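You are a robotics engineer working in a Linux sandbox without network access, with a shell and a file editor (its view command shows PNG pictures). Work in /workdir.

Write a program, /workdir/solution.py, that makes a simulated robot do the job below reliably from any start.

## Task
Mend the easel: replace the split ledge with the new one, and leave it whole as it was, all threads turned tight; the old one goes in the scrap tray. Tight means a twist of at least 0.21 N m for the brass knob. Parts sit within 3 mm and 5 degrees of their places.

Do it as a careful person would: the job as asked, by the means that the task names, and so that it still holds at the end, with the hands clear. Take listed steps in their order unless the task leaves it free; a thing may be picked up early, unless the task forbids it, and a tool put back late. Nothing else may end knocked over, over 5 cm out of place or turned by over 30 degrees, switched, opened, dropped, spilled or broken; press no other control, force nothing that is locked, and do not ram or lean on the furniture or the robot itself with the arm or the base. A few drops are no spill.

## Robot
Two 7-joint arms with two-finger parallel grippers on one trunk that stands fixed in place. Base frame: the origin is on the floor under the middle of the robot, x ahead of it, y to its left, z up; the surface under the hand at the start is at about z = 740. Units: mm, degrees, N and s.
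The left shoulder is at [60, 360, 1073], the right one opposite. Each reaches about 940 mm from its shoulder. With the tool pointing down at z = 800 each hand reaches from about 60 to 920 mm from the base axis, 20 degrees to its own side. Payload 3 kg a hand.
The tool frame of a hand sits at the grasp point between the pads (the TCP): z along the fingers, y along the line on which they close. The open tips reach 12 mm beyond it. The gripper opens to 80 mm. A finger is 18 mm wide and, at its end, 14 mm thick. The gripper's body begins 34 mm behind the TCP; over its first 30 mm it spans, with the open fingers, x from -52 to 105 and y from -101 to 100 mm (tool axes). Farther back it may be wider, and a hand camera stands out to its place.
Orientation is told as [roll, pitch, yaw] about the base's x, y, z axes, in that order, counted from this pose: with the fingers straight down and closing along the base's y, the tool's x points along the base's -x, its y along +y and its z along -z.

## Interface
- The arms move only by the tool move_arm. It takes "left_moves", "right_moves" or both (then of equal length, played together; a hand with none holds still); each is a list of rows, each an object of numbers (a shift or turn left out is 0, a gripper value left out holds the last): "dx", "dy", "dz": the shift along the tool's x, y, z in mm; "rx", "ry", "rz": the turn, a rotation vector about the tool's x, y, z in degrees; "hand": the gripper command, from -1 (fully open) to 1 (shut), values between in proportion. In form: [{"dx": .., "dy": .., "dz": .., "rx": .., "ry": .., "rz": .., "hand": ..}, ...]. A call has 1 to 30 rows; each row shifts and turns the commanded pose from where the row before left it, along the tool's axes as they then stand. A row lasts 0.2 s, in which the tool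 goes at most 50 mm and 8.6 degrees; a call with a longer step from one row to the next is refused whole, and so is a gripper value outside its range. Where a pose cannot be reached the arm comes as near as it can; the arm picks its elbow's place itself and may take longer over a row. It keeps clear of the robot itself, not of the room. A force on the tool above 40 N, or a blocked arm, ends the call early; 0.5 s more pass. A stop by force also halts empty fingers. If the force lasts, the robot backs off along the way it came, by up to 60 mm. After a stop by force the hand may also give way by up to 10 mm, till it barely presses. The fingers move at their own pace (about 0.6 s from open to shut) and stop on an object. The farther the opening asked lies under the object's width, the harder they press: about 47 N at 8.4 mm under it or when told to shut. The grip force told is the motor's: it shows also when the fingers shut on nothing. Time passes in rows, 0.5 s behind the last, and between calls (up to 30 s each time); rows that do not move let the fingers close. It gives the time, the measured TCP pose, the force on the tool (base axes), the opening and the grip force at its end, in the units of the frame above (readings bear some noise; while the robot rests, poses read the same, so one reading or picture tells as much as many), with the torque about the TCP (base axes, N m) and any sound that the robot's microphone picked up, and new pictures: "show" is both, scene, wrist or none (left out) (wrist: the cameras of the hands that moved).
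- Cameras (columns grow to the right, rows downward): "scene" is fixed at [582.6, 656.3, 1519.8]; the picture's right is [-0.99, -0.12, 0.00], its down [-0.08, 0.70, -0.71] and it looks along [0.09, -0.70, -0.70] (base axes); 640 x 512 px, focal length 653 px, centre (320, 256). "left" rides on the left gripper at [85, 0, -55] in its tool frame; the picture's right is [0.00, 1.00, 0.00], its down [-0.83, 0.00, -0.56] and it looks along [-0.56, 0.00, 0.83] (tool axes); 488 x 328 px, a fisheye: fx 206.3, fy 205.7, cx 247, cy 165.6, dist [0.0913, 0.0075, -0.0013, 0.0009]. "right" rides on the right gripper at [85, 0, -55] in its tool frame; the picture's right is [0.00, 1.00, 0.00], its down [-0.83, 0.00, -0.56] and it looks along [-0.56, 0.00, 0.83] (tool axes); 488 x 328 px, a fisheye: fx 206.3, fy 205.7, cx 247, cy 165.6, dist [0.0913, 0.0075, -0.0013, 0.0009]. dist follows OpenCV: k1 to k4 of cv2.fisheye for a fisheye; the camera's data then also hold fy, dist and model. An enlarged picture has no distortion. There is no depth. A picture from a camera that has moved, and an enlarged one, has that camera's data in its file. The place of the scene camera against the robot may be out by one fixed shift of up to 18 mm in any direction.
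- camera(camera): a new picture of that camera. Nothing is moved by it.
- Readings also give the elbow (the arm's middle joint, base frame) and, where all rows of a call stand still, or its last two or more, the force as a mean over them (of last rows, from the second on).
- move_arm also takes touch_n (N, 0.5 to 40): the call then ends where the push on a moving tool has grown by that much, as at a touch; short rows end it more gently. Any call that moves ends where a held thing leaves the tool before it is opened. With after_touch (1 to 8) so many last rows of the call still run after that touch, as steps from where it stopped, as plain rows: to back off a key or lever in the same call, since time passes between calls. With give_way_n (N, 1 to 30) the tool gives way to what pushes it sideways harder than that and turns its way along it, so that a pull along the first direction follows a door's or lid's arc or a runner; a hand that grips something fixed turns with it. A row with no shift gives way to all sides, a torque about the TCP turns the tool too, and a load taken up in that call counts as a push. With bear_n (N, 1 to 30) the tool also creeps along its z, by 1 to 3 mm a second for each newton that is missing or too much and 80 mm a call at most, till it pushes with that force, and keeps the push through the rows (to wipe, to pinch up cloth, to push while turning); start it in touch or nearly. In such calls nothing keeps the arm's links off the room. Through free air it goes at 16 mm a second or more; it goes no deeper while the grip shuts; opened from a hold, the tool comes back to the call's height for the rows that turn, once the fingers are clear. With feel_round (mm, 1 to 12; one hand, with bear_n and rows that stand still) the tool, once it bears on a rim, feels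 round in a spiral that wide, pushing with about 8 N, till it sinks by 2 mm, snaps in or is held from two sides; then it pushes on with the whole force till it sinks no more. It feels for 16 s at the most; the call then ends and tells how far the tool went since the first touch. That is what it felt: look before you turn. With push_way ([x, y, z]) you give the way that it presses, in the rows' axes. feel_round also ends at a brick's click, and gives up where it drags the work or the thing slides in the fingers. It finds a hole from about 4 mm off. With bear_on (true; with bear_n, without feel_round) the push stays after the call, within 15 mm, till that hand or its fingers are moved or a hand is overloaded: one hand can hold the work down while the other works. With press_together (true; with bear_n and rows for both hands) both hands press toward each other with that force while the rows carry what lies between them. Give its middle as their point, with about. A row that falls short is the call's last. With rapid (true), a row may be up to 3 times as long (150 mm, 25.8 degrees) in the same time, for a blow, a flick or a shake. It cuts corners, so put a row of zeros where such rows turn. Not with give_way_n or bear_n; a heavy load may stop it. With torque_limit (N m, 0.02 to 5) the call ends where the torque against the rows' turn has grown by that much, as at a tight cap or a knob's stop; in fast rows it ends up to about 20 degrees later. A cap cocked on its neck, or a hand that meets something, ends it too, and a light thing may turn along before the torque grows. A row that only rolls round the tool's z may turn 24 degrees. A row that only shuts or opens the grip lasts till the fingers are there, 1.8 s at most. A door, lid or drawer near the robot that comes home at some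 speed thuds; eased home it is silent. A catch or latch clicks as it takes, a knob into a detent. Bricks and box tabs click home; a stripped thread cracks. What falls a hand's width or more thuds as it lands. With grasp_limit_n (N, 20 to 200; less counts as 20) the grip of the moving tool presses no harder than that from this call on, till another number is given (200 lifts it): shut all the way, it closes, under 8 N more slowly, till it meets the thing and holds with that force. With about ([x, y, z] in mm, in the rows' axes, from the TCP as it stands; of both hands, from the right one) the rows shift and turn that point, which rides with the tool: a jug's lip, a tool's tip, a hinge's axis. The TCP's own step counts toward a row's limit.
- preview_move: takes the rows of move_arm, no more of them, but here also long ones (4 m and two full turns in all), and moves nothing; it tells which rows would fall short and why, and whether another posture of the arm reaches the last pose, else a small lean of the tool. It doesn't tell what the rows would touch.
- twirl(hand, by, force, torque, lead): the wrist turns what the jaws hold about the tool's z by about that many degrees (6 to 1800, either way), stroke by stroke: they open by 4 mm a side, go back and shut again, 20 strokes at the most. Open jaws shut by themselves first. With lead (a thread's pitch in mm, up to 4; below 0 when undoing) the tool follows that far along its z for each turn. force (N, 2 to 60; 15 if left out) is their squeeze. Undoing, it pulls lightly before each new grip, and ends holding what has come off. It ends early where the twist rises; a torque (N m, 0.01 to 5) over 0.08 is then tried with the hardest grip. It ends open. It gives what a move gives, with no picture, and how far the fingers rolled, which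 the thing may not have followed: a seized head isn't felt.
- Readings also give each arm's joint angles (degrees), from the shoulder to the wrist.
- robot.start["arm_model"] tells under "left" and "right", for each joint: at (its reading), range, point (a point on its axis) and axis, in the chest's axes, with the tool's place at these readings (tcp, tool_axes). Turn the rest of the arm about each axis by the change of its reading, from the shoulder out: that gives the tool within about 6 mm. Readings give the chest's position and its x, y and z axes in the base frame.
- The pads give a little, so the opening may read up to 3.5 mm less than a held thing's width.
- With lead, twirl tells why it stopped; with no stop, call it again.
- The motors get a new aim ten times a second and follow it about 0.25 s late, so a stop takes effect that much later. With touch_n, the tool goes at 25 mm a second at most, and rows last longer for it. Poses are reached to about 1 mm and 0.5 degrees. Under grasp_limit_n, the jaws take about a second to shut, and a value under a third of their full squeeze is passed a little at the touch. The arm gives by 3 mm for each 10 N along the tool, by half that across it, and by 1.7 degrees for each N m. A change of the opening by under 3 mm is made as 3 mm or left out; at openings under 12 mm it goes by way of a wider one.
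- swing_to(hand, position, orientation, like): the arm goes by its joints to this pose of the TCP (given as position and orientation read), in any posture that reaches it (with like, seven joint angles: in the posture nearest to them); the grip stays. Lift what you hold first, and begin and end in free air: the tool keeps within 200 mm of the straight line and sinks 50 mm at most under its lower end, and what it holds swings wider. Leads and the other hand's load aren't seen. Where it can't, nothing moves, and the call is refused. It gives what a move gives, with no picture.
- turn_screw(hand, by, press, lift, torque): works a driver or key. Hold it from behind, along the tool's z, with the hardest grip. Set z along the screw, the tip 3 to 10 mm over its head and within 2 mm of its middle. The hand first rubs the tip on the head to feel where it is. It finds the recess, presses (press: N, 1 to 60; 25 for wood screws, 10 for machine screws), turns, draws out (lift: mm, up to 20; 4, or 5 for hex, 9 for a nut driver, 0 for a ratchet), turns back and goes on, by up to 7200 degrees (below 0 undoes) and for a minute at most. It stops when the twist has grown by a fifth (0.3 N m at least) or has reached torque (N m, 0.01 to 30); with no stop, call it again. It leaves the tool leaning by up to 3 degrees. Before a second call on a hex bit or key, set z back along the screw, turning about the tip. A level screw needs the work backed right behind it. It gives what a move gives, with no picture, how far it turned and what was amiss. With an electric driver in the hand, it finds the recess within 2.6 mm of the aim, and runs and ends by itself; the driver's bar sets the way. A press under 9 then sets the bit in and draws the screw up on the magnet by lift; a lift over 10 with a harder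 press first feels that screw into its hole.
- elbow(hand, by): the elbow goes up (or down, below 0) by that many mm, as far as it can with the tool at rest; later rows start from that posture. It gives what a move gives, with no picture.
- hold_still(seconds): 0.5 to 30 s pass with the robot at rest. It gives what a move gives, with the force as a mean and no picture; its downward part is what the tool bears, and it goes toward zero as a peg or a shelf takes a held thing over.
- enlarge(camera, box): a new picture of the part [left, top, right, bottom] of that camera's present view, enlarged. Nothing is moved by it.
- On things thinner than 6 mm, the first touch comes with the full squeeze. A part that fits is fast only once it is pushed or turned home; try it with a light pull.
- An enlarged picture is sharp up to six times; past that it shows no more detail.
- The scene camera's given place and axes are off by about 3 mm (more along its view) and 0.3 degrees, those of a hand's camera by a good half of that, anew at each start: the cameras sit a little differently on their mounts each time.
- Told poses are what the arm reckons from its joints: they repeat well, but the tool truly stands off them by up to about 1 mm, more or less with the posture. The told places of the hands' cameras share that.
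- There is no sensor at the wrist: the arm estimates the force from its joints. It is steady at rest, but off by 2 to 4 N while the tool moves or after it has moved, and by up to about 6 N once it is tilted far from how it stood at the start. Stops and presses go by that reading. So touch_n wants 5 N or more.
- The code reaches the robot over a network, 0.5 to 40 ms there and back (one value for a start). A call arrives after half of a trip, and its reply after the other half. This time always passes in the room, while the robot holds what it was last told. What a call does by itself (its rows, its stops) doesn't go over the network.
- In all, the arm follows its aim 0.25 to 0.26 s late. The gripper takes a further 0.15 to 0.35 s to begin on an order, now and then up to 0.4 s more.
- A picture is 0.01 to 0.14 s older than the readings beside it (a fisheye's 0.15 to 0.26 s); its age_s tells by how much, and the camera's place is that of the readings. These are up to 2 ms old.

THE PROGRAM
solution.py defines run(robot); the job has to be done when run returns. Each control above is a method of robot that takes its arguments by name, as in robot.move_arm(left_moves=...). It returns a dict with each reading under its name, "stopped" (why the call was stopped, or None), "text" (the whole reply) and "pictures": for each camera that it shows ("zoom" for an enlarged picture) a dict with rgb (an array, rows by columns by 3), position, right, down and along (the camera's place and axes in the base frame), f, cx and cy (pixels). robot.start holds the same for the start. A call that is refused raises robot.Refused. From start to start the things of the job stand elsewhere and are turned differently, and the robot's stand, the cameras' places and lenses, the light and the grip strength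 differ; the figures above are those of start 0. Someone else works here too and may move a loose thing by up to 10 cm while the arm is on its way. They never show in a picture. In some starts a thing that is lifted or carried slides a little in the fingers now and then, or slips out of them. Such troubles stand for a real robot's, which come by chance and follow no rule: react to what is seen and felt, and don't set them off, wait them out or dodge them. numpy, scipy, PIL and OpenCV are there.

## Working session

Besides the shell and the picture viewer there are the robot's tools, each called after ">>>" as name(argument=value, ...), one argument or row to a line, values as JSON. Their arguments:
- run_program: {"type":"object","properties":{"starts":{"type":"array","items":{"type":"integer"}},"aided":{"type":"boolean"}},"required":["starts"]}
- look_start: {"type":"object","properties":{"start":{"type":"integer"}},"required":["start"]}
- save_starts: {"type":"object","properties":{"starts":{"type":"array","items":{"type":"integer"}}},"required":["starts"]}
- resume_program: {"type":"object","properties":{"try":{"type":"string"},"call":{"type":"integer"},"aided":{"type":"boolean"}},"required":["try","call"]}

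Start 0 reads:
time: 0.0
left_position: [493.2, 233.3, 1138.9]
left_orientation: [-0.1, -0.1, 0.0]
left_ft_force: [0.0, 0.0, 0.0]
left_wrist_torque: [0.0, 0.0, 0.0]
left_gripper_width: 80.0
left_grip_force: 0.1
left_joint angles: [6.6, -19.5, 8.6, 129.1, 3.1, 70.1, 13.7]
left_elbow: [29.9, 351.1, 1397.9]
right_position: [454.6, -169.4, 1211.9]
right_orientation: [0.0, 0.0, 0.0]
right_ft_force: [0.0, 0.0, 0.0]
right_wrist_torque: [0.0, 0.0, 0.0]
right_gripper_width: 80.0
right_grip_force: 0.0
right_joint angles: [-20.9, -28.9, 36.8, 120.3, 16.9, 83.9, 10.5]
right_elbow: [-11.1, -279.9, 1382.1]
chest position: [-0.0, 0.1, 1073.1]
chest axes: [[1.0, 0.0, 0.0], [0.0, 1.0, 0.0], [0.0, 0.0, 1.0]]
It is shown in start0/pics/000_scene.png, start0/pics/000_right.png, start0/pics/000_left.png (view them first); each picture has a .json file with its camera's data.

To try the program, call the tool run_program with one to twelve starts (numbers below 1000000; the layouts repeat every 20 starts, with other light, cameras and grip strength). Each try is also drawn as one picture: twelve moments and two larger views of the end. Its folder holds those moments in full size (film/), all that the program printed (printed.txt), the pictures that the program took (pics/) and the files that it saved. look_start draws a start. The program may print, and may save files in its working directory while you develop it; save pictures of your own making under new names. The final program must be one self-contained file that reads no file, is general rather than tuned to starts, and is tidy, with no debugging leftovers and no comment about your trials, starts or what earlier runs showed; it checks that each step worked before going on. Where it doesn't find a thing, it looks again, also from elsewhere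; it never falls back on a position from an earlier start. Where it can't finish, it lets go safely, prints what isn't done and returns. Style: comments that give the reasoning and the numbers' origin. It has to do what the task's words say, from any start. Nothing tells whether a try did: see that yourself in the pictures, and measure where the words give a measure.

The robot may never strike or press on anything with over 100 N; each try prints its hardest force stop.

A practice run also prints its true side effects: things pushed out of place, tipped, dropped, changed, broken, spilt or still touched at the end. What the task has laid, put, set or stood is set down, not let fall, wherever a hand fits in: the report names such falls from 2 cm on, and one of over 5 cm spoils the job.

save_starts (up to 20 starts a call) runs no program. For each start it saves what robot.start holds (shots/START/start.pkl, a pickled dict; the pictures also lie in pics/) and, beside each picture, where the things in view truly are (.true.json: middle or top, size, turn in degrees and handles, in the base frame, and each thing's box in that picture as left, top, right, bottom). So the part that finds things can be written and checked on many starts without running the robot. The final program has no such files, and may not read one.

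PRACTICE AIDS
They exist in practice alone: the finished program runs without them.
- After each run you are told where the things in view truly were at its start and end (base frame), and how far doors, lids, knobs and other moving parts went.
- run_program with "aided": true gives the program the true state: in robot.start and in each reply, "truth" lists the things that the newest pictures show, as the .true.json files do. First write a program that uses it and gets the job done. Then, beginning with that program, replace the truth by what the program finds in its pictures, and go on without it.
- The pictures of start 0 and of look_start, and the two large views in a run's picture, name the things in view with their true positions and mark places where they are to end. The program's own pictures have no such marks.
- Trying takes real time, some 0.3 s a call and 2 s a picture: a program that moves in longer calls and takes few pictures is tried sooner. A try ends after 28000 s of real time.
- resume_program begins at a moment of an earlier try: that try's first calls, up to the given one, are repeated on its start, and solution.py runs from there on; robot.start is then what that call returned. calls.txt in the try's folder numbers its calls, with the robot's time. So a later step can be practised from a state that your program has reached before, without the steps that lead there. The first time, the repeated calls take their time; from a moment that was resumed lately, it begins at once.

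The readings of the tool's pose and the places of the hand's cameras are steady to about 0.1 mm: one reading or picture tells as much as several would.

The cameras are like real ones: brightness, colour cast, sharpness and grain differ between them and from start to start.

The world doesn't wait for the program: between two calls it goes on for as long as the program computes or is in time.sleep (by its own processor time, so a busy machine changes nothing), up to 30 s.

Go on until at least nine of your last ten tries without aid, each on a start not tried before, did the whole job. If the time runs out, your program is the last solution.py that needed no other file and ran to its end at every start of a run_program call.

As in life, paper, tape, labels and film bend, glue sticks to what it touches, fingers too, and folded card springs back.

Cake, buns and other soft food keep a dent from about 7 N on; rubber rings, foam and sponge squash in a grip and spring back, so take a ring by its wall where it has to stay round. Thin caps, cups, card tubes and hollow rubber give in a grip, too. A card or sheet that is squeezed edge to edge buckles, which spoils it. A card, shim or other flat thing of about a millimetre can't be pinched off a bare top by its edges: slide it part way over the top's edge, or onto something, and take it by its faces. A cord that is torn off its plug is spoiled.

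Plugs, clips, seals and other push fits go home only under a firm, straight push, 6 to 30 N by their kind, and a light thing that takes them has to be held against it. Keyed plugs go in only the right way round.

```bash
cd /workdir; ls -laR . | head -50; cat start0/pics/*.json; nproc; free -g; python3 -V
```

```text
.:
total 16
drwxr-xr-x  4 agent agent 4096 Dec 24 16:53 .
drwxr-xr-x 22 root  root  4096 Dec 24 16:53 ..
drwxr-xr-x  2 agent agent 4096 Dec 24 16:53 pics
drwxr-xr-x  3 agent agent 4096 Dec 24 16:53 start0

./pics:
total 8
drwxr-xr-x 2 agent agent 4096 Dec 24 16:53 .
drwxr-xr-x 4 agent agent 4096 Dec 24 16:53 ..

./start0:
total 12
drwxr-xr-x 3 agent agent 4096 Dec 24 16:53 .
drwxr-xr-x 4 agent agent 4096 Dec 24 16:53 ..
drwxr-xr-x 2 agent agent 4096 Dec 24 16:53 pics

./start0/pics:
total 832
drwxr-xr-x 2 agent agent   4096 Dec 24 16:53 .
drwxr-xr-x 3 agent agent   4096 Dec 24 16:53 ..
-rw-r--r-- 1 agent agent    270 Jan  1  1970 000_left.json
-rw-r--r-- 1 agent agent 202999 Jan  1  1970 000_left.png
-rw-r--r-- 1 agent agent    269 Jan  1  1970 000_right.json
-rw-r--r-- 1 agent agent 206267 Jan  1  1970 000_right.png
-rw-r--r-- 1 agent agent    195 Jan  1  1970 000_scene.json
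-rw-r--r-- 1 agent agent 416288 Jan  1  1970 000_scene.png
{"position": [408.4, 232.5, 1193.5], "right": [-0.0024, 1.0, -0.0006], "down": [0.8263, 0.0023, 0.5633], "along": [0.5633, 0.0008, -0.8263], "f": 206.3, "cx": 247.0, "cy": 165.6, "fy": 205.7, "dist": [0.0913, 0.0075, -0.0013, 0.0009], "model": "fisheye", "age_s": 0.173}{"position": [369.7, -169.9, 1267.4], "right": [-0.0008, 1.0, 0.0007], "down": [0.8272, 0.0002, 0.5618], "along": [0.5618, 0.001, -0.8272], "f": 206.3, "cx": 247.0, "cy": 165.6, "fy": 205.7, "dist": [0.0913, 0.0075, -0.0013, 0.0009], "model": "fisheye", "age_s": 0.255}{"position": [582.6, 656.3, 1519.8], "right": [-0.9927, -0.1206, 0.0], "down": [-0.0849, 0.699, -0.7101], "along": [0.0856, -0.7049, -0.7041], "f": 653.3, "cx": 320.0, "cy": 256.0, "age_s": 0.12}2
               total        used        free      shared  buff/cache   available
Mem:               3           0           3           0           0           3
Swap:              0           0           0
Python 3.13.15
```

View /workdir/start0/pics/000_scene.png

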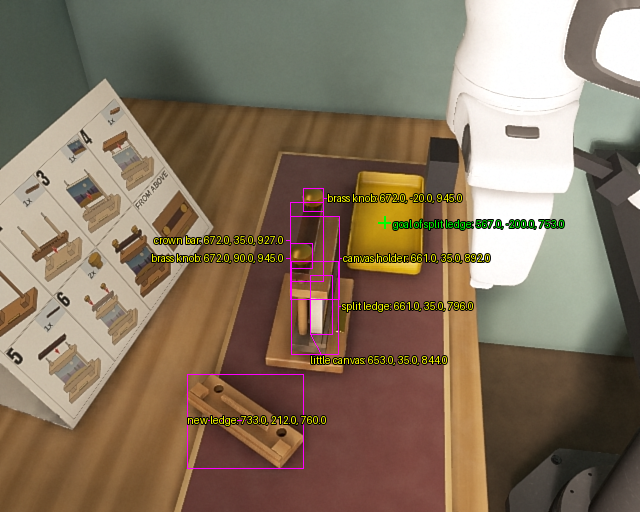

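View /workdir/start0/pics/000_right.png

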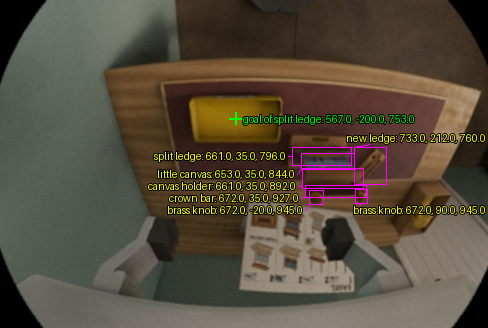

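View /workdir/start0/pics/000_left.png

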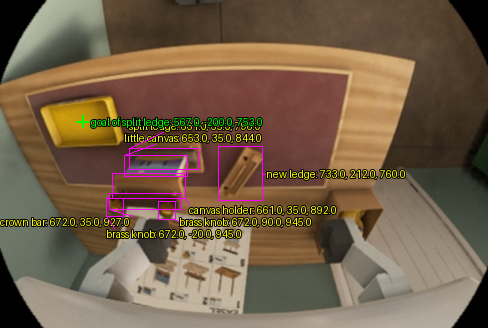

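>>> save_starts(
  starts=[0,1,2,3,4,5,6,7,8,9,10,11,12,13,14,15,16,17,18,19],
)

```text
shots/0: start.pkl, pics/000_scene.true.json, pics/000_right.true.json, pics/000_left.true.json
shots/1: start.pkl, pics/000_scene.true.json, pics/000_right.true.json, pics/000_left.true.json
shots/2: start.pkl, pics/000_scene.true.json, pics/000_right.true.json, pics/000_left.true.json
shots/3: start.pkl, pics/000_scene.true.json, pics/000_right.true.json, pics/000_left.true.json
shots/4: start.pkl, pics/000_scene.true.json, pics/000_right.true.json, pics/000_left.true.json
shots/5: start.pkl, pics/000_scene.true.json, pics/000_right.true.json, pics/000_left.true.json
shots/6: start.pkl, pics/000_scene.true.json, pics/000_right.true.json, pics/000_left.true.json
shots/7: start.pkl, pics/000_scene.true.json, pics/000_right.true.json, pics/000_left.true.json
shots/8: start.pkl, pics/000_scene.true.json, pics/000_right.true.json, pics/000_left.true.json
shots/9: start.pkl, pics/000_scene.true.json, pics/000_right.true.json, pics/000_left.true.json
shots/10: start.pkl, pics/000_scene.true.json, pics/000_right.true.json, pics/000_left.true.json
shots/11: start.pkl, pics/000_scene.true.json, pics/000_right.true.json, pics/000_left.true.json
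shots/12: start.pkl, pics/000_scene.true.json, pics/000_right.true.json, pics/000_left.true.json
shots/13: start.pkl, pics/000_scene.true.json, pics/000_right.true.json, pics/000_left.true.json
shots/14: start.pkl, pics/000_scene.true.json, pics/000_right.true.json, pics/000_left.true.json
shots/15: start.pkl, pics/000_scene.true.json, pics/000_right.true.json, pics/000_left.true.json
shots/16: start.pkl, pics/000_scene.true.json, pics/000_right.true.json, pics/000_left.true.json
shots/17: start.pkl, pics/000_scene.true.json, pics/000_right.true.json, pics/000_left.true.json
shots/18: start.pkl, pics/000_scene.true.json, pics/000_right.true.json, pics/000_left.true.json
shots/19: start.pkl, pics/000_scene.true.json, pics/000_right.true.json, pics/000_left.true.json
```

```bash
cd /workdir; ls shots/0/pics; cat shots/0/pics/000_scene.true.json; echo; python3 -c "
import pickle
s=pickle.load(open('shots/0/start.pkl','rb'))
for k,v in s.items():
    if k=='pictures':
        for c,p in v.items(): print(c,{a:(b if a!='rgb' else b.shape) for a,b in p.items()})
    else: print(k,repr(v))
"; pip list 2>/dev/null
```

```text
000_left.json
000_left.png
000_left.true.json
000_right.json
000_right.png
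000_right.true.json
000_scene.json
000_scene.png
000_scene.true.json
{"time_s": 0.0, "things": [{"name": "new ledge", "centre": [733.0, 212.0, 760.0], "size": [160.0, 48.0, 22.0], "yaw": 150.0, "tilt": 0, "foot_top_z": [749.0, 771.0], "box": [187, 374, 303, 468]}, {"name": "little canvas", "centre": [653.0, 35.0, 844.0], "size": [120.0, 16.0, 90.0], "yaw": -90.0, "tilt": 0, "foot_top_z": [799.0, 889.0], "box": [310, 275, 332, 334]}, {"name": "canvas holder", "centre": [661.0, 35.0, 892.0], "size": [144.0, 48.0, 21.0], "yaw": -90.0, "tilt": 0, "foot_top_z": [882.0, 903.0], "box": [290, 216, 339, 299]}, {"name": "crown bar", "centre": [672.0, 35.0, 927.0], "size": [144.0, 24.0, 12.0], "yaw": -90.0, "tilt": 0, "foot_top_z": [921.0, 933.0], "box": [290, 202, 323, 281]}, {"name": "brass knob", "centre": [672.0, 90.0, 945.0], "size": [28.0, 28.0, 25.0], "yaw": -90.0, "tilt": 0, "foot_top_z": [933.0, 958.0], "box": [290, 243, 312, 268]}, {"name": "brass knob", "centre": [672.0, -20.0, 945.0], "size": [28.0, 28.0, 25.0], "yaw": -90.0, "tilt": 0, "foot_top_z": [933.0, 958.0], "box": [303, 188, 323, 211]}, {"name": "split ledge", "centre": [661.0, 35.0, 796.0], "size": [160.0, 48.0, 22.0], "yaw": -90.0, "tilt": 0, "foot_top_z": [785.0, 807.0], "box": [291, 261, 338, 354]}, {"name": "easel scrap", "top": [567.0, -200.0, 753.0], "size": [224.0, 114.0], "yaw": -90.0}]}
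stopped None
text 'time: 0.0\nleft_position: [493.2, 233.3, 1138.9]\nleft_orientation: [-0.1, -0.1, 0.0]\nleft_ft_force: [0.0, 0.0, 0.0]\nleft_wrist_torque: [0.0, 0.0, 0.0]\nleft_gripper_width: 80.0\nleft_grip_force: 0.1\nleft_joint angles: [6.6, -19.5, 8.6, 129.1, 3.1, 70.1, 13.7]\nleft_elbow: [29.9, 351.1, 1397.9]\nright_position: [454.6, -169.4, 1211.9]\nright_orientation: [0.0, 0.0, 0.0]\nright_ft_force: [0.0, 0.0, 0.0]\nright_wrist_torque: [0.0, 0.0, 0.0]\nright_gripper_width: 80.0\nright_grip_force: 0.0\nright_joint angles: [-20.9, -28.9, 36.8, 120.3, 16.9, 83.9, 10.5]\nright_elbow: [-11.1, -279.9, 1382.1]\nchest position: [-0.0, 0.1, 1073.1]\nchest axes: [[1.0, 0.0, 0.0], [0.0, 1.0, 0.0], [0.0, 0.0, 1.0]]'
time 0.0
left_position [493.2, 233.3, 1138.9]
left_orientation [-0.1, -0.1, 0.0]
left_ft_force [0.0, 0.0, 0.0]
left_wrist_torque [0.0, 0.0, 0.0]
left_gripper_width 80.0
left_grip_force 0.1
left_joint angles [6.6, -19.5, 8.6, 129.1, 3.1, 70.1, 13.7]
left_elbow [29.9, 351.1, 1397.9]
right_position [454.6, -169.4, 1211.9]
right_orientation [0.0, 0.0, 0.0]
right_ft_force [0.0, 0.0, 0.0]
right_wrist_torque [0.0, 0.0, 0.0]
right_gripper_width 80.0
right_grip_force 0.0
right_joint angles [-20.9, -28.9, 36.8, 120.3, 16.9, 83.9, 10.5]
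right_elbow [-11.1, -279.9, 1382.1]
chest position [-0.0, 0.1, 1073.1]
chest axes [[1.0, 0.0, 0.0], [0.0, 1.0, 0.0], [0.0, 0.0, 1.0]]
scene {'position': array([ 582.6,  656.3, 1519.8]), 'right': array([-0.9927, -0.1206,  0.    ]), 'down': array([-0.0849,  0.699 , -0.7101]), 'along': array([ 0.0856, -0.7049, -0.7041]), 'f': 653.3, 'cx': 320.0, 'cy': 256.0, 'age_s': 0.12, 'rgb': (512, 640, 3)}
right {'position': array([ 369.7, -169.9, 1267.4]), 'right': array([-8.e-04,  1.e+00,  7.e-04]), 'down': array([8.272e-01, 2.000e-04, 5.618e-01]), 'along': array([ 0.5618,  0.001 , -0.8272]), 'f': 206.3, 'cx': 247.0, 'cy': 165.6, 'fy': 205.7, 'dist': array([ 0.0913,  0.0075, -0.0013,  0.0009]), 'model': 'fisheye', 'age_s': 0.255, 'rgb': (328, 488, 3)}
left {'position': array([ 408.4,  232.5, 1193.5]), 'right': array([-2.4e-03,  1.0e+00, -6.0e-04]), 'down': array([0.8263, 0.0023, 0.5633]), 'along': array([ 5.633e-01,  8.000e-04, -8.263e-01]), 'f': 206.3, 'cx': 247.0, 'cy': 165.6, 'fy': 205.7, 'dist': array([ 0.0913,  0.0075, -0.0013,  0.0009]), 'model': 'fisheye', 'age_s': 0.173, 'rgb': (328, 488, 3)}
arm_model {'left': {'at': [6.59, -19.47, 8.64, 129.05, 3.09, 70.14, 13.73], 'range': [[-164.0, 164.0], [-99.0, 99.0], [-164.0, 164.0], [6.0, 174.0], [-164.0, 164.0], [-33.0, 179.0], [-209.0, 119.0]], 'point': [[60.0, 360.0, 0.0], [60.0, 360.0, 0.0], [-44.6, 372.1, 297.9], [30.4, 350.9, 325.1], [407.5, 254.4, 272.8], [407.5, 254.4, 272.8], [493.1, 233.5, 165.9]], 'axis': [[0.0, 0.0, -1.0], [0.1148, 0.9934, 0.0], [0.331, -0.0382, -0.9428], [0.2542, 0.9659, 0.0501], [-0.9143, 0.2231, 0.3382], [0.2368, 0.9716, -0.0007], [-0.0014, 0.0011, 1.0]], 'slides': [False, False, False, False, False, False, False], 'tcp': [493.2, 233.3, 65.9], 'tool_axes': [[-1.0, -0.0006, -0.0013], [-0.0006, 1.0, -0.0011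], [0.0014, -0.0011, -1.0]]}, 'right': {'at': [-20.89, -28.89, 36.79, 120.26, 16.95, 83.87, 10.5], 'range': [[-164.0, 164.0], [-99.0, 99.0], [-164.0, 164.0], [6.0, 174.0], [-164.0, 164.0], [-33.0, 179.0], [-209.0, 119.0]], 'point': [[60.0, -360.0, 0.0], [60.0, -360.0, 0.0], [-82.6, -305.6, 276.7], [-11.0, -280.0, 308.6], [368.4, -185.6, 346.0], [368.4, -185.6, 346.0], [454.9, -169.5, 239.0]], 'axis': [[0.0, 0.0, 1.0], [0.3566, 0.9343, 0.0], [-0.4514, 0.1723, 0.8755], [-0.2043, 0.9352, -0.2894], [0.9777, 0.1805, -0.107], [-0.1815, 0.9834, 0.0004], [-0.0004, 0.0004, -1.0]], 'slides': [False, False, False, False, False, False, False], 'tcp': [454.9, -169.5, 139.0], 'tool_axes': [[-1.0, 0.0008, 0.0004], [0.0008, 1.0, 0.0004], [-0.0004, 0.0004, -1.0]]}}
```

```bash
cd /workdir; mkdir -p dev; python3 -c "
from PIL import Image, ImageDraw
for k in range(0,20,4):
  pass
W,H=640,512
for g in range(0,20,6):
    im=Image.new('RGB',(W*3,H*2))
    for i in range(6):
        if g+i<20:
            p=Image.open(f'shots/{g+i}/pics/000_scene.png'); ImageDraw.Draw(p).text((5,5),str(g+i),fill='red'); im.paste(p,((i%3)*W,(i//3)*H))
    im.save(f'dev/scenes{g}.png')
"; python3 -c "
import json,pickle
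for k in range(20):
    s=pickle.load(open(f'shots/{k}/start.pkl','rb'))
    print(k,s['left_position'],s['right_position'],s['pictures']['scene']['position'], s['chest position'])
    d={}
    for c in ['scene','left','right']:
        t=json.load(open(f'shots/{k}/pics/000_{c}.true.json'))
        if k==0: print(type(t))
        for o in (t if isinstance(t,list) else t['things']):
            d[str({a:b for a,b in o.items() if a not in('box',)})]=1
    for x in d: print('   ',x)
" | head -80
```

```text
0 [493.2, 233.3, 1138.9] [454.6, -169.4, 1211.9] [ 582.6  656.3 1519.8] [-0.0, 0.1, 1073.1]
<class 'dict'>
<class 'dict'>
<class 'dict'>
    {'name': 'new ledge', 'centre': [733.0, 212.0, 760.0], 'size': [160.0, 48.0, 22.0], 'yaw': 150.0, 'tilt': 0, 'foot_top_z': [749.0, 771.0]}
    {'name': 'little canvas', 'centre': [653.0, 35.0, 844.0], 'size': [120.0, 16.0, 90.0], 'yaw': -90.0, 'tilt': 0, 'foot_top_z': [799.0, 889.0]}
    {'name': 'canvas holder', 'centre': [661.0, 35.0, 892.0], 'size': [144.0, 48.0, 21.0], 'yaw': -90.0, 'tilt': 0, 'foot_top_z': [882.0, 903.0]}
    {'name': 'crown bar', 'centre': [672.0, 35.0, 927.0], 'size': [144.0, 24.0, 12.0], 'yaw': -90.0, 'tilt': 0, 'foot_top_z': [921.0, 933.0]}
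    {'name': 'brass knob', 'centre': [672.0, 90.0, 945.0], 'size': [28.0, 28.0, 25.0], 'yaw': -90.0, 'tilt': 0, 'foot_top_z': [933.0, 958.0]}
    {'name': 'brass knob', 'centre': [672.0, -20.0, 945.0], 'size': [28.0, 28.0, 25.0], 'yaw': -90.0, 'tilt': 0, 'foot_top_z': [933.0, 958.0]}
    {'name': 'split ledge', 'centre': [661.0, 35.0, 796.0], 'size': [160.0, 48.0, 22.0], 'yaw': -90.0, 'tilt': 0, 'foot_top_z': [785.0, 807.0]}
    {'name': 'easel scrap', 'top': [567.0, -200.0, 753.0], 'size': [224.0, 114.0], 'yaw': -90.0}
1 [621.6, 265.3, 1114.7] [392.8, -118.5, 1189.2] [ 161.   669.5 1150.5] [-0.1, -0.0, 1073.0]
    {'name': 'new ledge', 'centre': [662.0, 224.0, 760.0], 'size': [160.0, 48.0, 22.0], 'yaw': -8.0, 'tilt': 0, 'foot_top_z': [749.0, 771.0]}
    {'name': 'little canvas', 'centre': [653.0, 35.0, 844.0], 'size': [120.0, 16.0, 90.0], 'yaw': -90.0, 'tilt': 0, 'foot_top_z': [799.0, 889.0]}
    {'name': 'canvas holder', 'centre': [661.0, 35.0, 892.0], 'size': [144.0, 48.0, 21.0], 'yaw': -90.0, 'tilt': 0, 'foot_top_z': [882.0, 903.0]}
    {'name': 'crown bar', 'centre': [672.0, 35.0, 927.0], 'size': [144.0, 24.0, 12.0], 'yaw': -90.0, 'tilt': 0, 'foot_top_z': [921.0, 933.0]}
    {'name': 'brass knob', 'centre': [672.0, 90.0, 945.0], 'size': [28.0, 28.0, 25.0], 'yaw': -90.0, 'tilt': 0, 'foot_top_z': [933.0, 958.0]}
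    {'name': 'brass knob', 'centre': [672.0, -20.0, 945.0], 'size': [28.0, 28.0, 25.0], 'yaw': -90.0, 'tilt': 0, 'foot_top_z': [933.0, 958.0]}
    {'name': 'split ledge', 'centre': [661.0, 35.0, 796.0], 'size': [160.0, 48.0, 22.0], 'yaw': -90.0, 'tilt': 0, 'foot_top_z': [785.0, 807.0]}
    {'name': 'easel scrap', 'top': [567.0, -200.0, 753.0], 'size': [224.0, 114.0], 'yaw': -90.0}
    {'name': 'easel foot', 'centre': [667.0, 35.0, 845.0], 'size': [170.0, 110.0, 193.0], 'yaw': -90.0, 'tilt': 0, 'foot_top_z': [749.0, 942.0]}
    {'name': 'repair job board', 'centre': [627.0, 35.0, 744.0], 'size': [860.0, 330.0, 9.0], 'yaw': -90.0, 'tilt': 0, 'foot_top_z': [740.0, 749.0]}
2 [479.0, 222.1, 1195.7] [626.8, -228.4, 1128.8] [  40.8  917.4 1590.8] [-0.2, 0.0, 1072.9]
    {'name': 'new ledge', 'centre': [582.0, 265.0, 760.0], 'size': [160.0, 48.0, 22.0], 'yaw': -30.0, 'tilt': 0, 'foot_top_z': [749.0, 771.0]}
    {'name': 'little canvas', 'centre': [552.0, 35.0, 844.0], 'size': [120.0, 16.0, 90.0], 'yaw': -90.0, 'tilt': 0, 'foot_top_z': [799.0, 889.0]}
    {'name': 'canvas holder', 'centre': [561.0, 35.0, 892.0], 'size': [144.0, 48.0, 21.0], 'yaw': -90.0, 'tilt': 0, 'foot_top_z': [882.0, 903.0]}
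    {'name': 'crown bar', 'centre': [572.0, 35.0, 927.0], 'size': [144.0, 24.0, 12.0], 'yaw': -90.0, 'tilt': 0, 'foot_top_z': [921.0, 933.0]}
    {'name': 'brass knob', 'centre': [572.0, 90.0, 945.0], 'size': [28.0, 28.0, 25.0], 'yaw': -90.0, 'tilt': 0, 'foot_top_z': [933.0, 958.0]}
    {'name': 'brass knob', 'centre': [572.0, -20.0, 945.0], 'size': [28.0, 28.0, 25.0], 'yaw': -90.0, 'tilt': 0, 'foot_top_z': [933.0, 958.0]}
    {'name': 'split ledge', 'centre': [561.0, 35.0, 796.0], 'size': [160.0, 48.0, 22.0], 'yaw': -90.0, 'tilt': 0, 'foot_top_z': [785.0, 807.0]}
    {'name': 'easel scrap', 'top': [467.0, -200.0, 753.0], 'size': [224.0, 114.0], 'yaw': -90.0}
    {'name': 'scrap tray', 'centre': [467.0, -200.0, 763.0], 'size': [230.0, 120.0, 28.0], 'yaw': -90.0, 'tilt': 0, 'foot_top_z': [749.0, 777.0]}
    {'name': 'leaflet', 'centre': [868.0, -21.0, 873.0], 'size': [420.0, 193.0, 265.0], 'yaw': -81.0, 'tilt': 0, 'foot_top_z': [740.0, 1005.0]}
3 [573.2, 320.8, 1141.2] [463.6, -142.8, 1139.6] [ 388.5   83.7 1786.4] [0.1, -0.1, 1073.0]
    {'name': 'new ledge', 'centre': [751.0, 223.0, 760.0], 'size': [160.0, 48.0, 22.0], 'yaw': -116.0, 'tilt': 0, 'foot_top_z': [749.0, 771.0]}
    {'name': 'little canvas', 'centre': [653.0, 35.0, 844.0], 'size': [120.0, 16.0, 90.0], 'yaw': -90.0, 'tilt': 0, 'foot_top_z': [799.0, 889.0]}
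    {'name': 'canvas holder', 'centre': [661.0, 35.0, 892.0], 'size': [144.0, 48.0, 21.0], 'yaw': -90.0, 'tilt': 0, 'foot_top_z': [882.0, 903.0]}
    {'name': 'crown bar', 'centre': [672.0, 35.0, 927.0], 'size': [144.0, 24.0, 12.0], 'yaw': -90.0, 'tilt': 0, 'foot_top_z': [921.0, 933.0]}
    {'name': 'brass knob', 'centre': [672.0, 90.0, 945.0], 'size': [28.0, 28.0, 25.0], 'yaw': -90.0, 'tilt': 0, 'foot_top_z': [933.0, 958.0]}
    {'name': 'brass knob', 'centre': [672.0, -20.0, 945.0], 'size': [28.0, 28.0, 25.0], 'yaw': -90.0, 'tilt': 0, 'foot_top_z': [933.0, 958.0]}
    {'name': 'split ledge', 'centre': [661.0, 35.0, 796.0], 'size': [160.0, 48.0, 22.0], 'yaw': -90.0, 'tilt': 0, 'foot_top_z': [785.0, 807.0]}
    {'name': 'easel scrap', 'top': [567.0, -200.0, 753.0], 'size': [224.0, 114.0], 'yaw': -90.0}
    {'name': 'scrap tray', 'centre': [567.0, -200.0, 763.0], 'size': [230.0, 120.0, 28.0], 'yaw': -90.0, 'tilt': 0, 'foot_top_z': [749.0, 777.0]}
4 [629.1, 231.6, 1140.0] [515.0, -194.2, 1152.4] [ 216.7  566.7 1482.3] [-0.1, -0.1, 1072.9]
    {'name': 'new ledge', 'centre': [721.0, 179.0, 760.0], 'size': [160.0, 48.0, 22.0], 'yaw': 136.0, 'tilt': 0, 'foot_top_z': [749.0, 771.0]}
    {'name': 'little canvas', 'centre': [703.0, -15.0, 844.0], 'size': [120.0, 16.0, 90.0], 'yaw': -90.0, 'tilt': 0, 'foot_top_z': [799.0, 889.0]}
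    {'name': 'canvas holder', 'centre': [711.0, -15.0, 892.0], 'size': [144.0, 48.0, 21.0], 'yaw': -90.0, 'tilt': 0, 'foot_top_z': [882.0, 903.0]}
    {'name': 'crown bar', 'centre': [722.0, -15.0, 927.0], 'size': [144.0, 24.0, 12.0], 'yaw': -90.0, 'tilt': 0, 'foot_top_z': [921.0, 933.0]}
    {'name': 'brass knob', 'centre': [722.0, 40.0, 945.0], 'size': [28.0, 28.0, 25.0], 'yaw': -90.0, 'tilt': 0, 'foot_top_z': [933.0, 958.0]}
    {'name': 'brass knob', 'centre': [722.0, -70.0, 945.0], 'size': [28.0, 28.0, 25.0], 'yaw': -90.0, 'tilt': 0, 'foot_top_z': [933.0, 958.0]}
    {'name': 'split ledge', 'centre': [711.0, -15.0, 796.0], 'size': [160.0, 48.0, 22.0], 'yaw': -90.0, 'tilt': 0, 'foot_top_z': [785.0, 807.0]}
    {'name': 'easel scrap', 'top': [617.0, -250.0, 753.0], 'size': [224.0, 114.0], 'yaw': -90.0}
    {'name': 'scrap tray', 'centre': [617.0, -250.0, 763.0], 'size': [230.0, 120.0, 28.0], 'yaw': -90.0, 'tilt': 0, 'foot_top_z': [749.0, 777.0]}
5 [592.0, 271.3, 1168.5] [473.7, -240.2, 1210.5] [ 169.    96.4 1770.7] [-0.0, -0.2, 1072.9]
    {'name': 'new ledge', 'centre': [564.0, 201.0, 760.0], 'size': [160.0, 48.0, 22.0], 'yaw': 45.0, 'tilt': 0, 'foot_top_z': [749.0, 771.0]}
    {'name': 'little canvas', 'centre': [453.0, -15.0, 844.0], 'size': [120.0, 16.0, 90.0], 'yaw': -90.0, 'tilt': 0, 'foot_top_z': [799.0, 889.0]}
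    {'name': 'canvas holder', 'centre': [461.0, -15.0, 892.0], 'size': [144.0, 48.0, 21.0], 'yaw': -90.0, 'tilt': 0, 'foot_top_z': [882.0, 903.0]}
    {'name': 'crown bar', 'centre': [472.0, -15.0, 927.0], 'size': [144.0, 24.0, 12.0], 'yaw': -90.0, 'tilt': 0, 'foot_top_z': [921.0, 933.0]}
    {'name': 'brass knob', 'centre': [472.0, 40.0, 945.0], 'size': [28.0, 28.0, 25.0], 'yaw': -90.0, 'tilt': 0, 'foot_top_z': [933.0, 958.0]}
    {'name': 'brass knob', 'centre': [472.0, -70.0, 945.0], 'size': [28.0, 28.0, 25.0], 'yaw': -90.0, 'tilt': 0, 'foot_top_z': [933.0, 958.0]}
    {'name': 'split ledge', 'centre': [461.0, -15.0, 796.0], 'size': [160.0, 48.0, 22.0], 'yaw': -90.0, 'tilt': 0, 'foot_top_z': [785.0, 807.0]}
    {'name': 'easel scrap', 'top': [367.0, -250.0, 753.0], 'size': [224.0, 114.0], 'yaw': -90.0}
6 [613.1, 277.3, 1121.2] [642.7, -219.4, 1190.2] [-179.3 1103.5 1834.9] [-0.1, 0.1, 1073.0]
    {'name': 'new ledge', 'centre': [666.0, 206.0, 760.0], 'size': [160.0, 48.0, 22.0], 'yaw': 137.0, 'tilt': 0, 'foot_top_z': [749.0, 771.0]}
    {'name': 'little canvas', 'centre': [553.0, -15.0, 844.0], 'size': [120.0, 16.0, 90.0], 'yaw': -90.0, 'tilt': 0, 'foot_top_z': [799.0, 889.0]}
    {'name': 'canvas holder', 'centre': [561.0, -15.0, 892.0], 'size': [144.0, 48.0, 21.0], 'yaw': -90.0, 'tilt': 0, 'foot_top_z': [882.0, 903.0]}
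    {'name': 'crown bar', 'centre': [572.0, -15.0, 927.0], 'size': [144.0, 24.0, 12.0], 'yaw': -90.0, 'tilt': 0, 'foot_top_z': [921.0, 933.0]}
    {'name': 'brass knob', 'centre': [572.0, 40.0, 945.0], 'size': [28.0, 28.0, 25.0], 'yaw': -90.0, 'tilt': 0, 'foot_top_z': [933.0, 958.0]}
    {'name': 'brass knob', 'centre': [572.0, -70.0, 945.0], 'size': [28.0, 28.0, 25.0], 'yaw': -90.0, 'tilt': 0, 'foot_top_z': [933.0, 958.0]}
    {'name': 'split ledge', 'centre': [561.0, -15.0, 796.0], 'size': [160.0, 48.0, 22.0], 'yaw': -90.0, 'tilt': 0, 'foot_top_z': [785.0, 807.0]}
    {'name': 'easel scrap', 'top': [467.0, -250.0, 753.0], 'size': [224.0, 114.0], 'yaw': -90.0}
7 [575.3, 341.8, 1219.7] [649.4, -179.5, 1216.6] [ 157.7   -3.7 1786.2] [-0.0, -0.3, 1073.0]
    {'name': 'new ledge', 'centre': [578.0, 267.0, 760.0], 'size': [160.0, 48.0, 22.0], 'yaw': 139.0, 'tilt': 0, 'foot_top_z': [749.0, 771.0]}
    {'name': 'little canvas', 'centre': [503.0, 35.0, 844.0], 'size': [120.0, 16.0, 90.0], 'yaw': -90.0, 'tilt': 0, 'foot_top_z': [799.0, 889.0]}
    {'name': 'canvas holder', 'centre': [511.0, 35.0, 892.0], 'size': [144.0, 48.0, 21.0], 'yaw': -90.0, 'tilt': 0, 'foot_top_z': [882.0, 903.0]}
    {'name': 'crown bar', 'centre': [522.0, 35.0, 927.0], 'size': [144.0, 24.0, 12.0], 'yaw': -90.0, 'tilt': 0, 'foot_top_z': [921.0, 933.0]}
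    {'name': 'brass knob', 'centre': [522.0, 90.0, 945.0], 'size': [28.0, 28.0, 25.0], 'yaw': -90.0, 'tilt': 0, 'foot_top_z': [933.0, 958.0]}
    {'name': 'brass knob', 'centre': [522.0, -20.0, 945.0], 'size': [28.0, 28.0, 25.0], 'yaw': -90.0, 'tilt': 0, 'foot_top_z': [933.0, 958.0]}
    {'name': 'split ledge', 'centre': [511.0, 35.0, 796.0], 'size': [160.0, 48.0, 22.0], 'yaw': -90.0, 'tilt': 0, 'foot_top_z': [785.0, 807.0]}Traceback (most recent call last):
  File "<string>", line 12, in <module>
    for x in d: print('   ',x)
                ~~~~~^^^^^^^^^
BrokenPipeError: [Errno 32] Broken pipe
```

View /workdir/dev/scenes0.png

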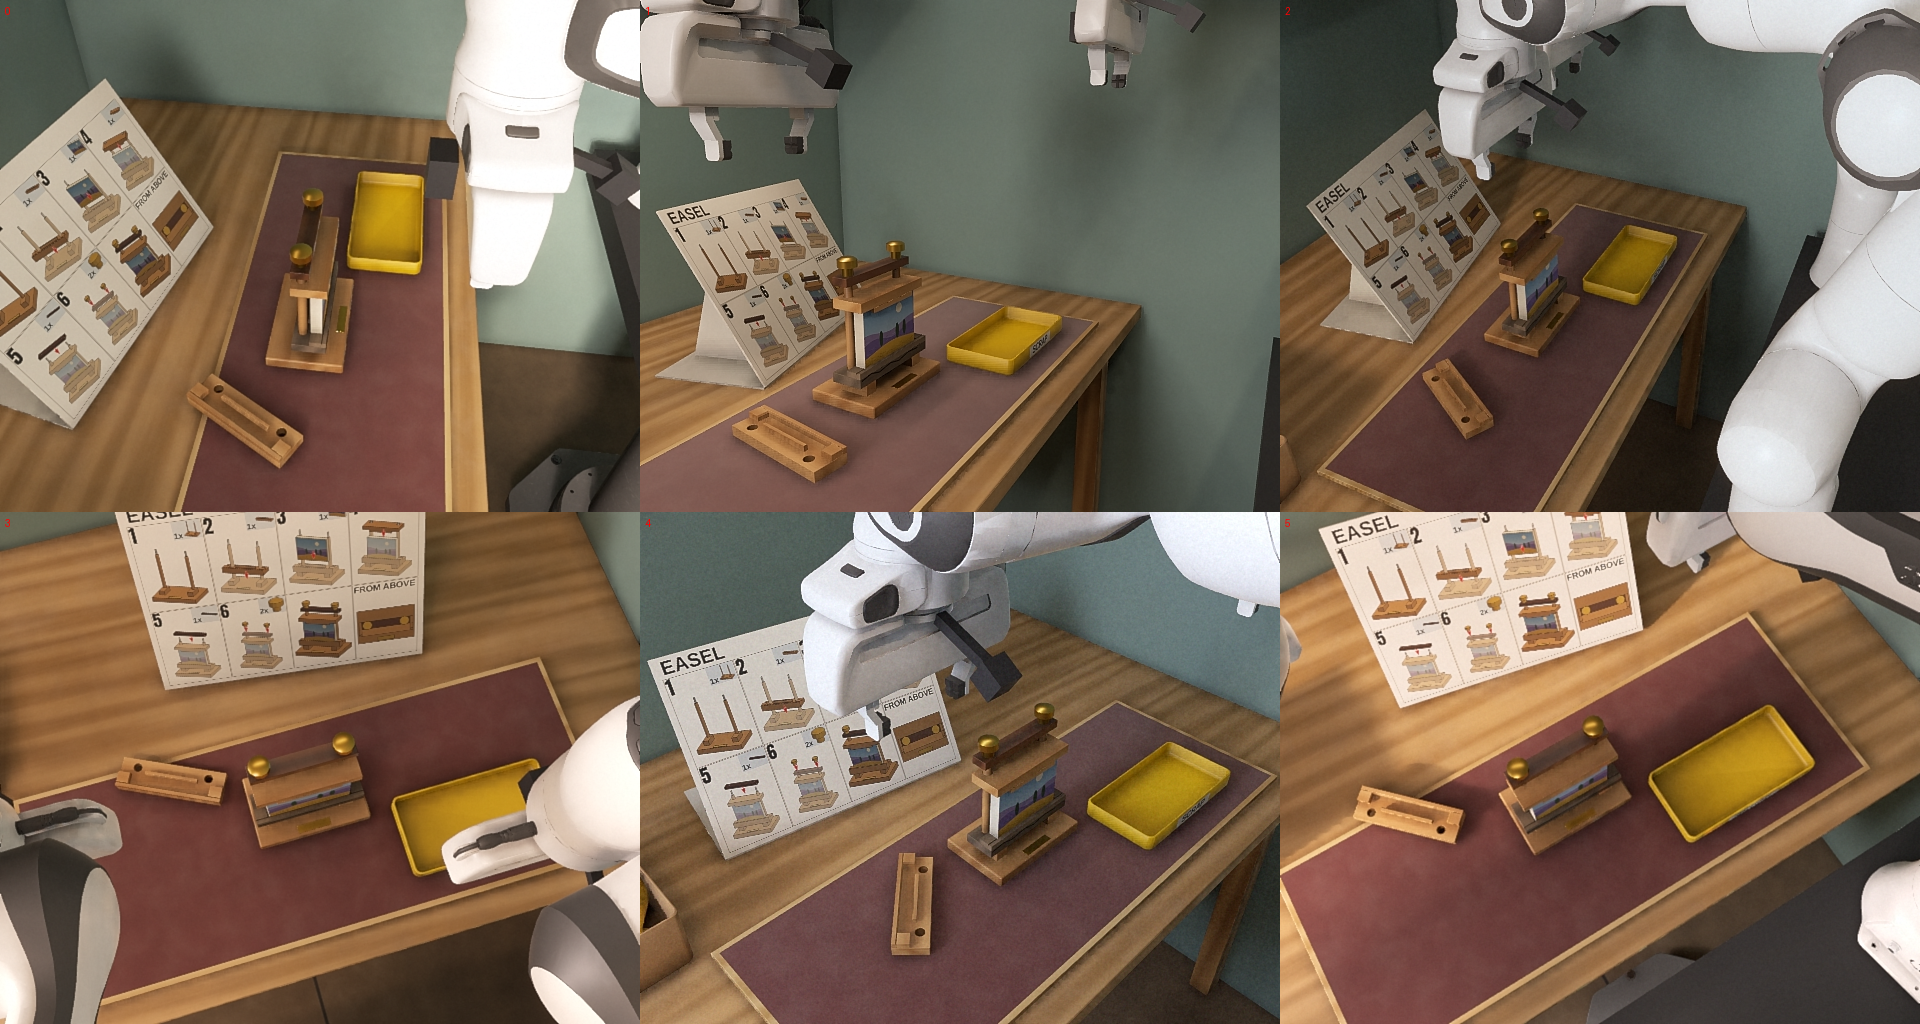

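View /workdir/dev/scenes6.png

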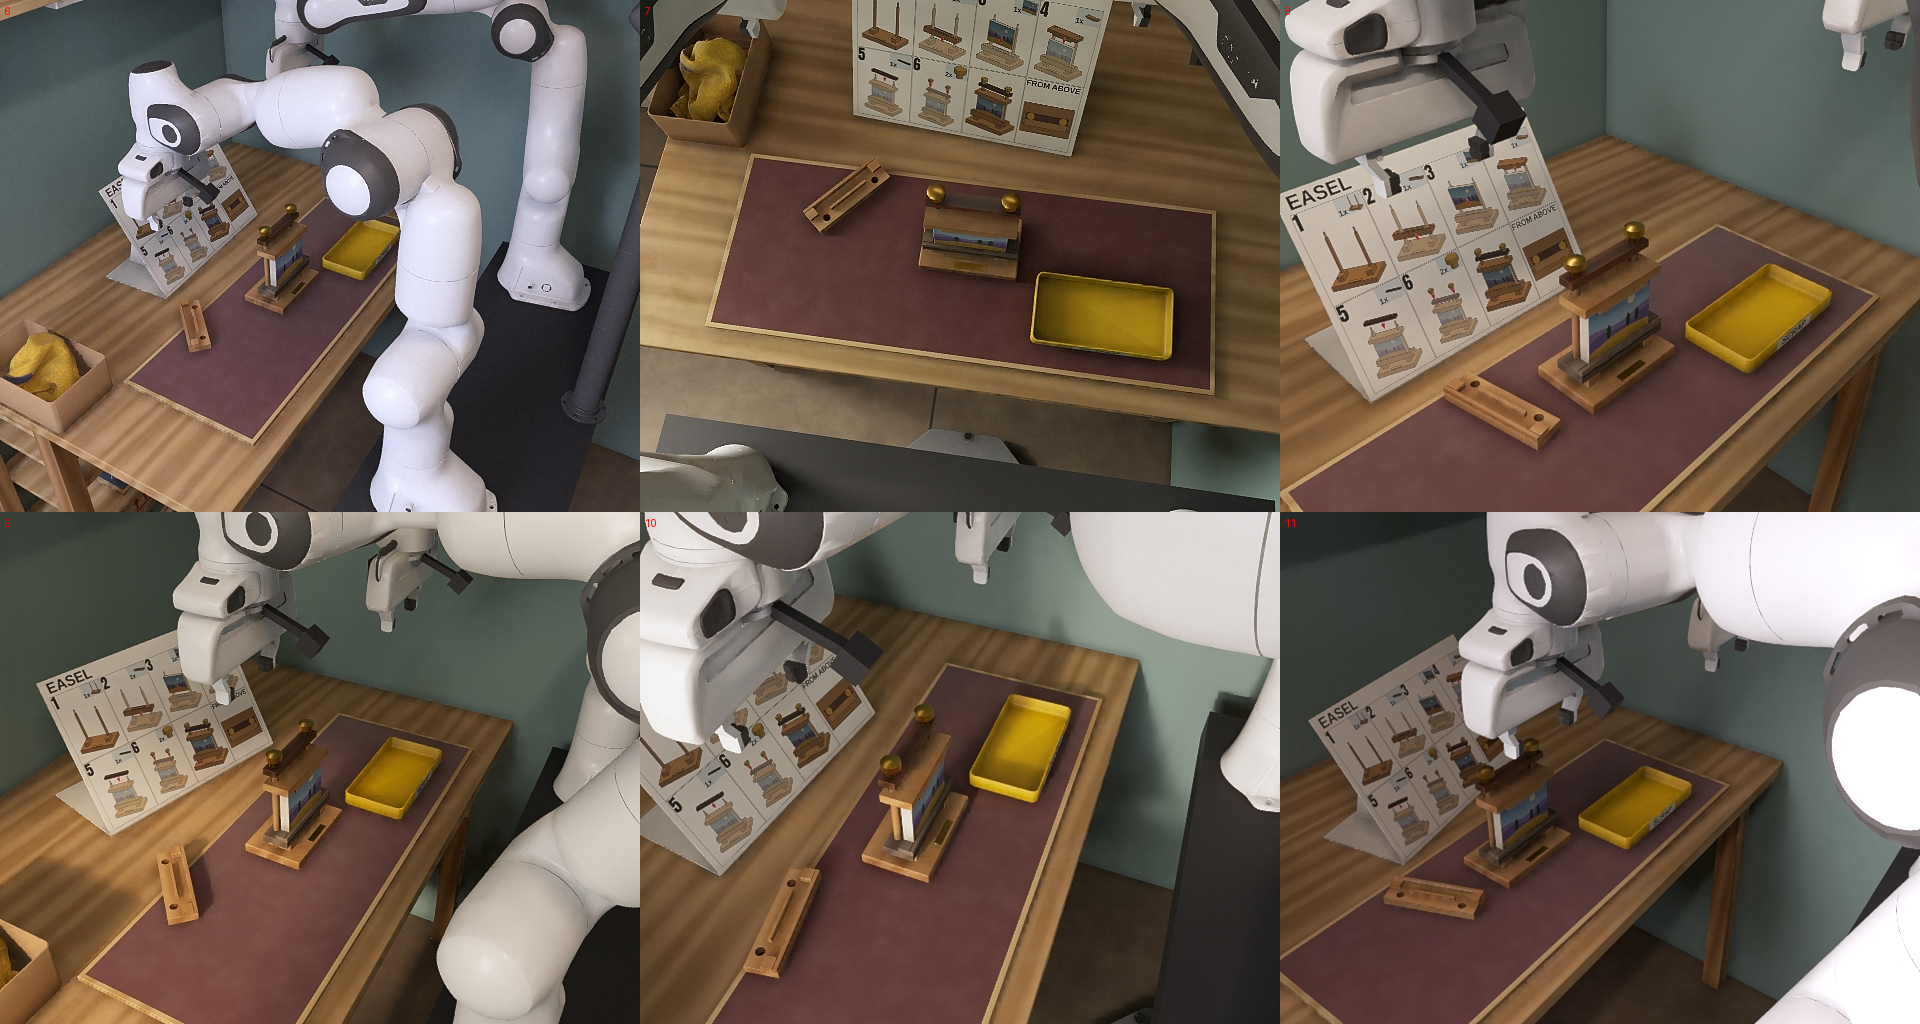

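```bash
cd /workdir; python3 -c "
import json,pickle
for k in range(20):
    s=pickle.load(open(f'shots/{k}/start.pkl','rb'))
    d={}
    for c in ['scene','left','right']:
        t=json.load(open(f'shots/{k}/pics/000_{c}.true.json'))
        for o in t['things']:
            d[o['name']]=o
    f=lambda n: (d[n].get('centre',d[n].get('top')),d[n]['yaw']) if n in d else None
    print(k,'L',s['left_position'],'R',s['right_position'],'\n   crown',f('crown bar'),'new',f('new ledge'),'tray',f('easel scrap'),'leaf',f('leaflet'),'board',f('repair job board'),[n for n in d if n not in ('crown bar','new ledge','easel scrap','leaflet','repair job board','little canvas','canvas holder','brass knob','split ledge','scrap tray','easel foot')])
"; python3 -c "
import numpy,scipy,cv2,PIL;print(numpy.__version__,scipy.__version__,cv2.__version__,PIL.__version__)
import matplotlib"
```

```text
0 L [493.2, 233.3, 1138.9] R [454.6, -169.4, 1211.9] 
   crown ([672.0, 35.0, 927.0], -90.0) new ([733.0, 212.0, 760.0], 150.0) tray ([567.0, -200.0, 753.0], -90.0) leaf None board None []
1 L [621.6, 265.3, 1114.7] R [392.8, -118.5, 1189.2] 
   crown ([672.0, 35.0, 927.0], -90.0) new ([662.0, 224.0, 760.0], -8.0) tray ([567.0, -200.0, 753.0], -90.0) leaf None board ([627.0, 35.0, 744.0], -90.0) []
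2 L [479.0, 222.1, 1195.7] R [626.8, -228.4, 1128.8] 
   crown ([572.0, 35.0, 927.0], -90.0) new ([582.0, 265.0, 760.0], -30.0) tray ([467.0, -200.0, 753.0], -90.0) leaf ([868.0, -21.0, 873.0], -81.0) board None []
3 L [573.2, 320.8, 1141.2] R [463.6, -142.8, 1139.6] 
   crown ([672.0, 35.0, 927.0], -90.0) new ([751.0, 223.0, 760.0], -116.0) tray ([567.0, -200.0, 753.0], -90.0) leaf None board None []
4 L [629.1, 231.6, 1140.0] R [515.0, -194.2, 1152.4] 
   crown ([722.0, -15.0, 927.0], -90.0) new ([721.0, 179.0, 760.0], 136.0) tray ([617.0, -250.0, 753.0], -90.0) leaf None board None []
5 L [592.0, 271.3, 1168.5] R [473.7, -240.2, 1210.5] 
   crown ([472.0, -15.0, 927.0], -90.0) new ([564.0, 201.0, 760.0], 45.0) tray ([367.0, -250.0, 753.0], -90.0) leaf None board None []
6 L [613.1, 277.3, 1121.2] R [642.7, -219.4, 1190.2] 
   crown ([572.0, -15.0, 927.0], -90.0) new ([666.0, 206.0, 760.0], 137.0) tray ([467.0, -250.0, 753.0], -90.0) leaf None board None []
7 L [575.3, 341.8, 1219.7] R [649.4, -179.5, 1216.6] 
   crown ([522.0, 35.0, 927.0], -90.0) new ([578.0, 267.0, 760.0], 139.0) tray ([417.0, -200.0, 753.0], -90.0) leaf None board None []
8 L [619.1, 296.0, 1178.3] R [458.8, -158.2, 1209.6] 
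   crown ([672.0, 35.0, 927.0], -90.0) new ([703.0, 201.0, 760.0], -170.0) tray ([567.0, -200.0, 753.0], -90.0) leaf None board None []
9 L [457.1, 248.2, 1182.9] R [396.4, -106.9, 1149.2] 
   crown ([522.0, 35.0, 927.0], -90.0) new ([623.0, 250.0, 760.0], -45.0) tray ([417.0, -200.0, 753.0], -90.0) leaf None board ([477.0, 35.0, 744.0], -90.0) []
10 L [580.1, 223.0, 1197.8] R [526.1, -216.6, 1124.7] 
   crown ([572.0, -15.0, 927.0], -90.0) new ([674.0, 201.0, 760.0], -80.0) tray ([467.0, -250.0, 753.0], -90.0) leaf None board ([527.0, -15.0, 744.0], -90.0) []
11 L [480.2, 214.9, 1168.2] R [448.0, -185.5, 1134.8] 
   crown ([722.0, 35.0, 927.0], -90.0) new ([741.0, 216.0, 760.0], 23.0) tray ([617.0, -200.0, 753.0], -90.0) leaf None board None []
12 L [521.2, 321.3, 1166.0] R [455.0, -168.4, 1200.8] 
   crown ([622.0, 35.0, 927.0], -90.0) new ([708.0, 229.0, 760.0], -152.0) tray ([517.0, -200.0, 753.0], -90.0) leaf None board None []
13 L [560.6, 263.7, 1154.2] R [513.6, -235.1, 1152.6] 
   crown ([672.0, -15.0, 927.0], -90.0) new ([701.0, 208.0, 760.0], 38.0) tray ([567.0, -250.0, 753.0], -90.0) leaf None board None []
14 L [598.6, 279.3, 1148.7] R [646.6, -213.5, 1161.4] 
   crown ([522.0, 35.0, 927.0], -90.0) new ([646.0, 102.0, 759.0], 74.0) tray ([417.0, -200.0, 753.0], -90.0) leaf ([840.0, -46.0, 873.0], -97.0) board None []
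15 L [643.0, 275.8, 1174.3] R [635.5, -193.8, 1189.3] 
   crown ([572.0, 35.0, 927.0], -90.0) new ([588.0, 208.0, 760.0], -39.0) tray ([467.0, -200.0, 753.0], -90.0) leaf None board None []
16 L [630.1, 286.8, 1163.0] R [444.1, -195.4, 1144.3] 
   crown ([522.0, 35.0, 927.0], -90.0) new ([609.0, 200.0, 760.0], 90.0) tray ([417.0, -200.0, 753.0], -90.0) leaf ([821.0, 142.0, 873.0], -100.0) board None []
17 L [606.7, 285.3, 1155.0] R [447.1, -188.2, 1199.2] 
   crown ([622.0, 35.0, 927.0], -90.0) new ([612.0, 240.0, 760.0], 62.0) tray ([517.0, -200.0, 753.0], -90.0) leaf None board None []
18 L [612.6, 183.6, 1149.2] R [437.1, -210.8, 1143.2] 
   crown ([622.0, -15.0, 927.0], -90.0) new ([610.0, 190.0, 760.0], -20.0) tray ([517.0, -250.0, 753.0], -90.0) leaf None board None []
19 L [535.8, 313.7, 1137.6] R [656.7, -215.4, 1131.6] 
   crown ([622.0, 35.0, 927.0], -90.0) new ([579.0, 217.0, 760.0], -30.0) tray ([517.0, -200.0, 753.0], -90.0) leaf ([920.0, -52.0, 873.0], -103.0) board None []
2.3.5 1.16.1 4.12.0 12.3.0Traceback (most recent call last):
  File "<string>", line 3, in <module>
    import matplotlib
ModuleNotFoundError: No module named 'matplotlib'
```

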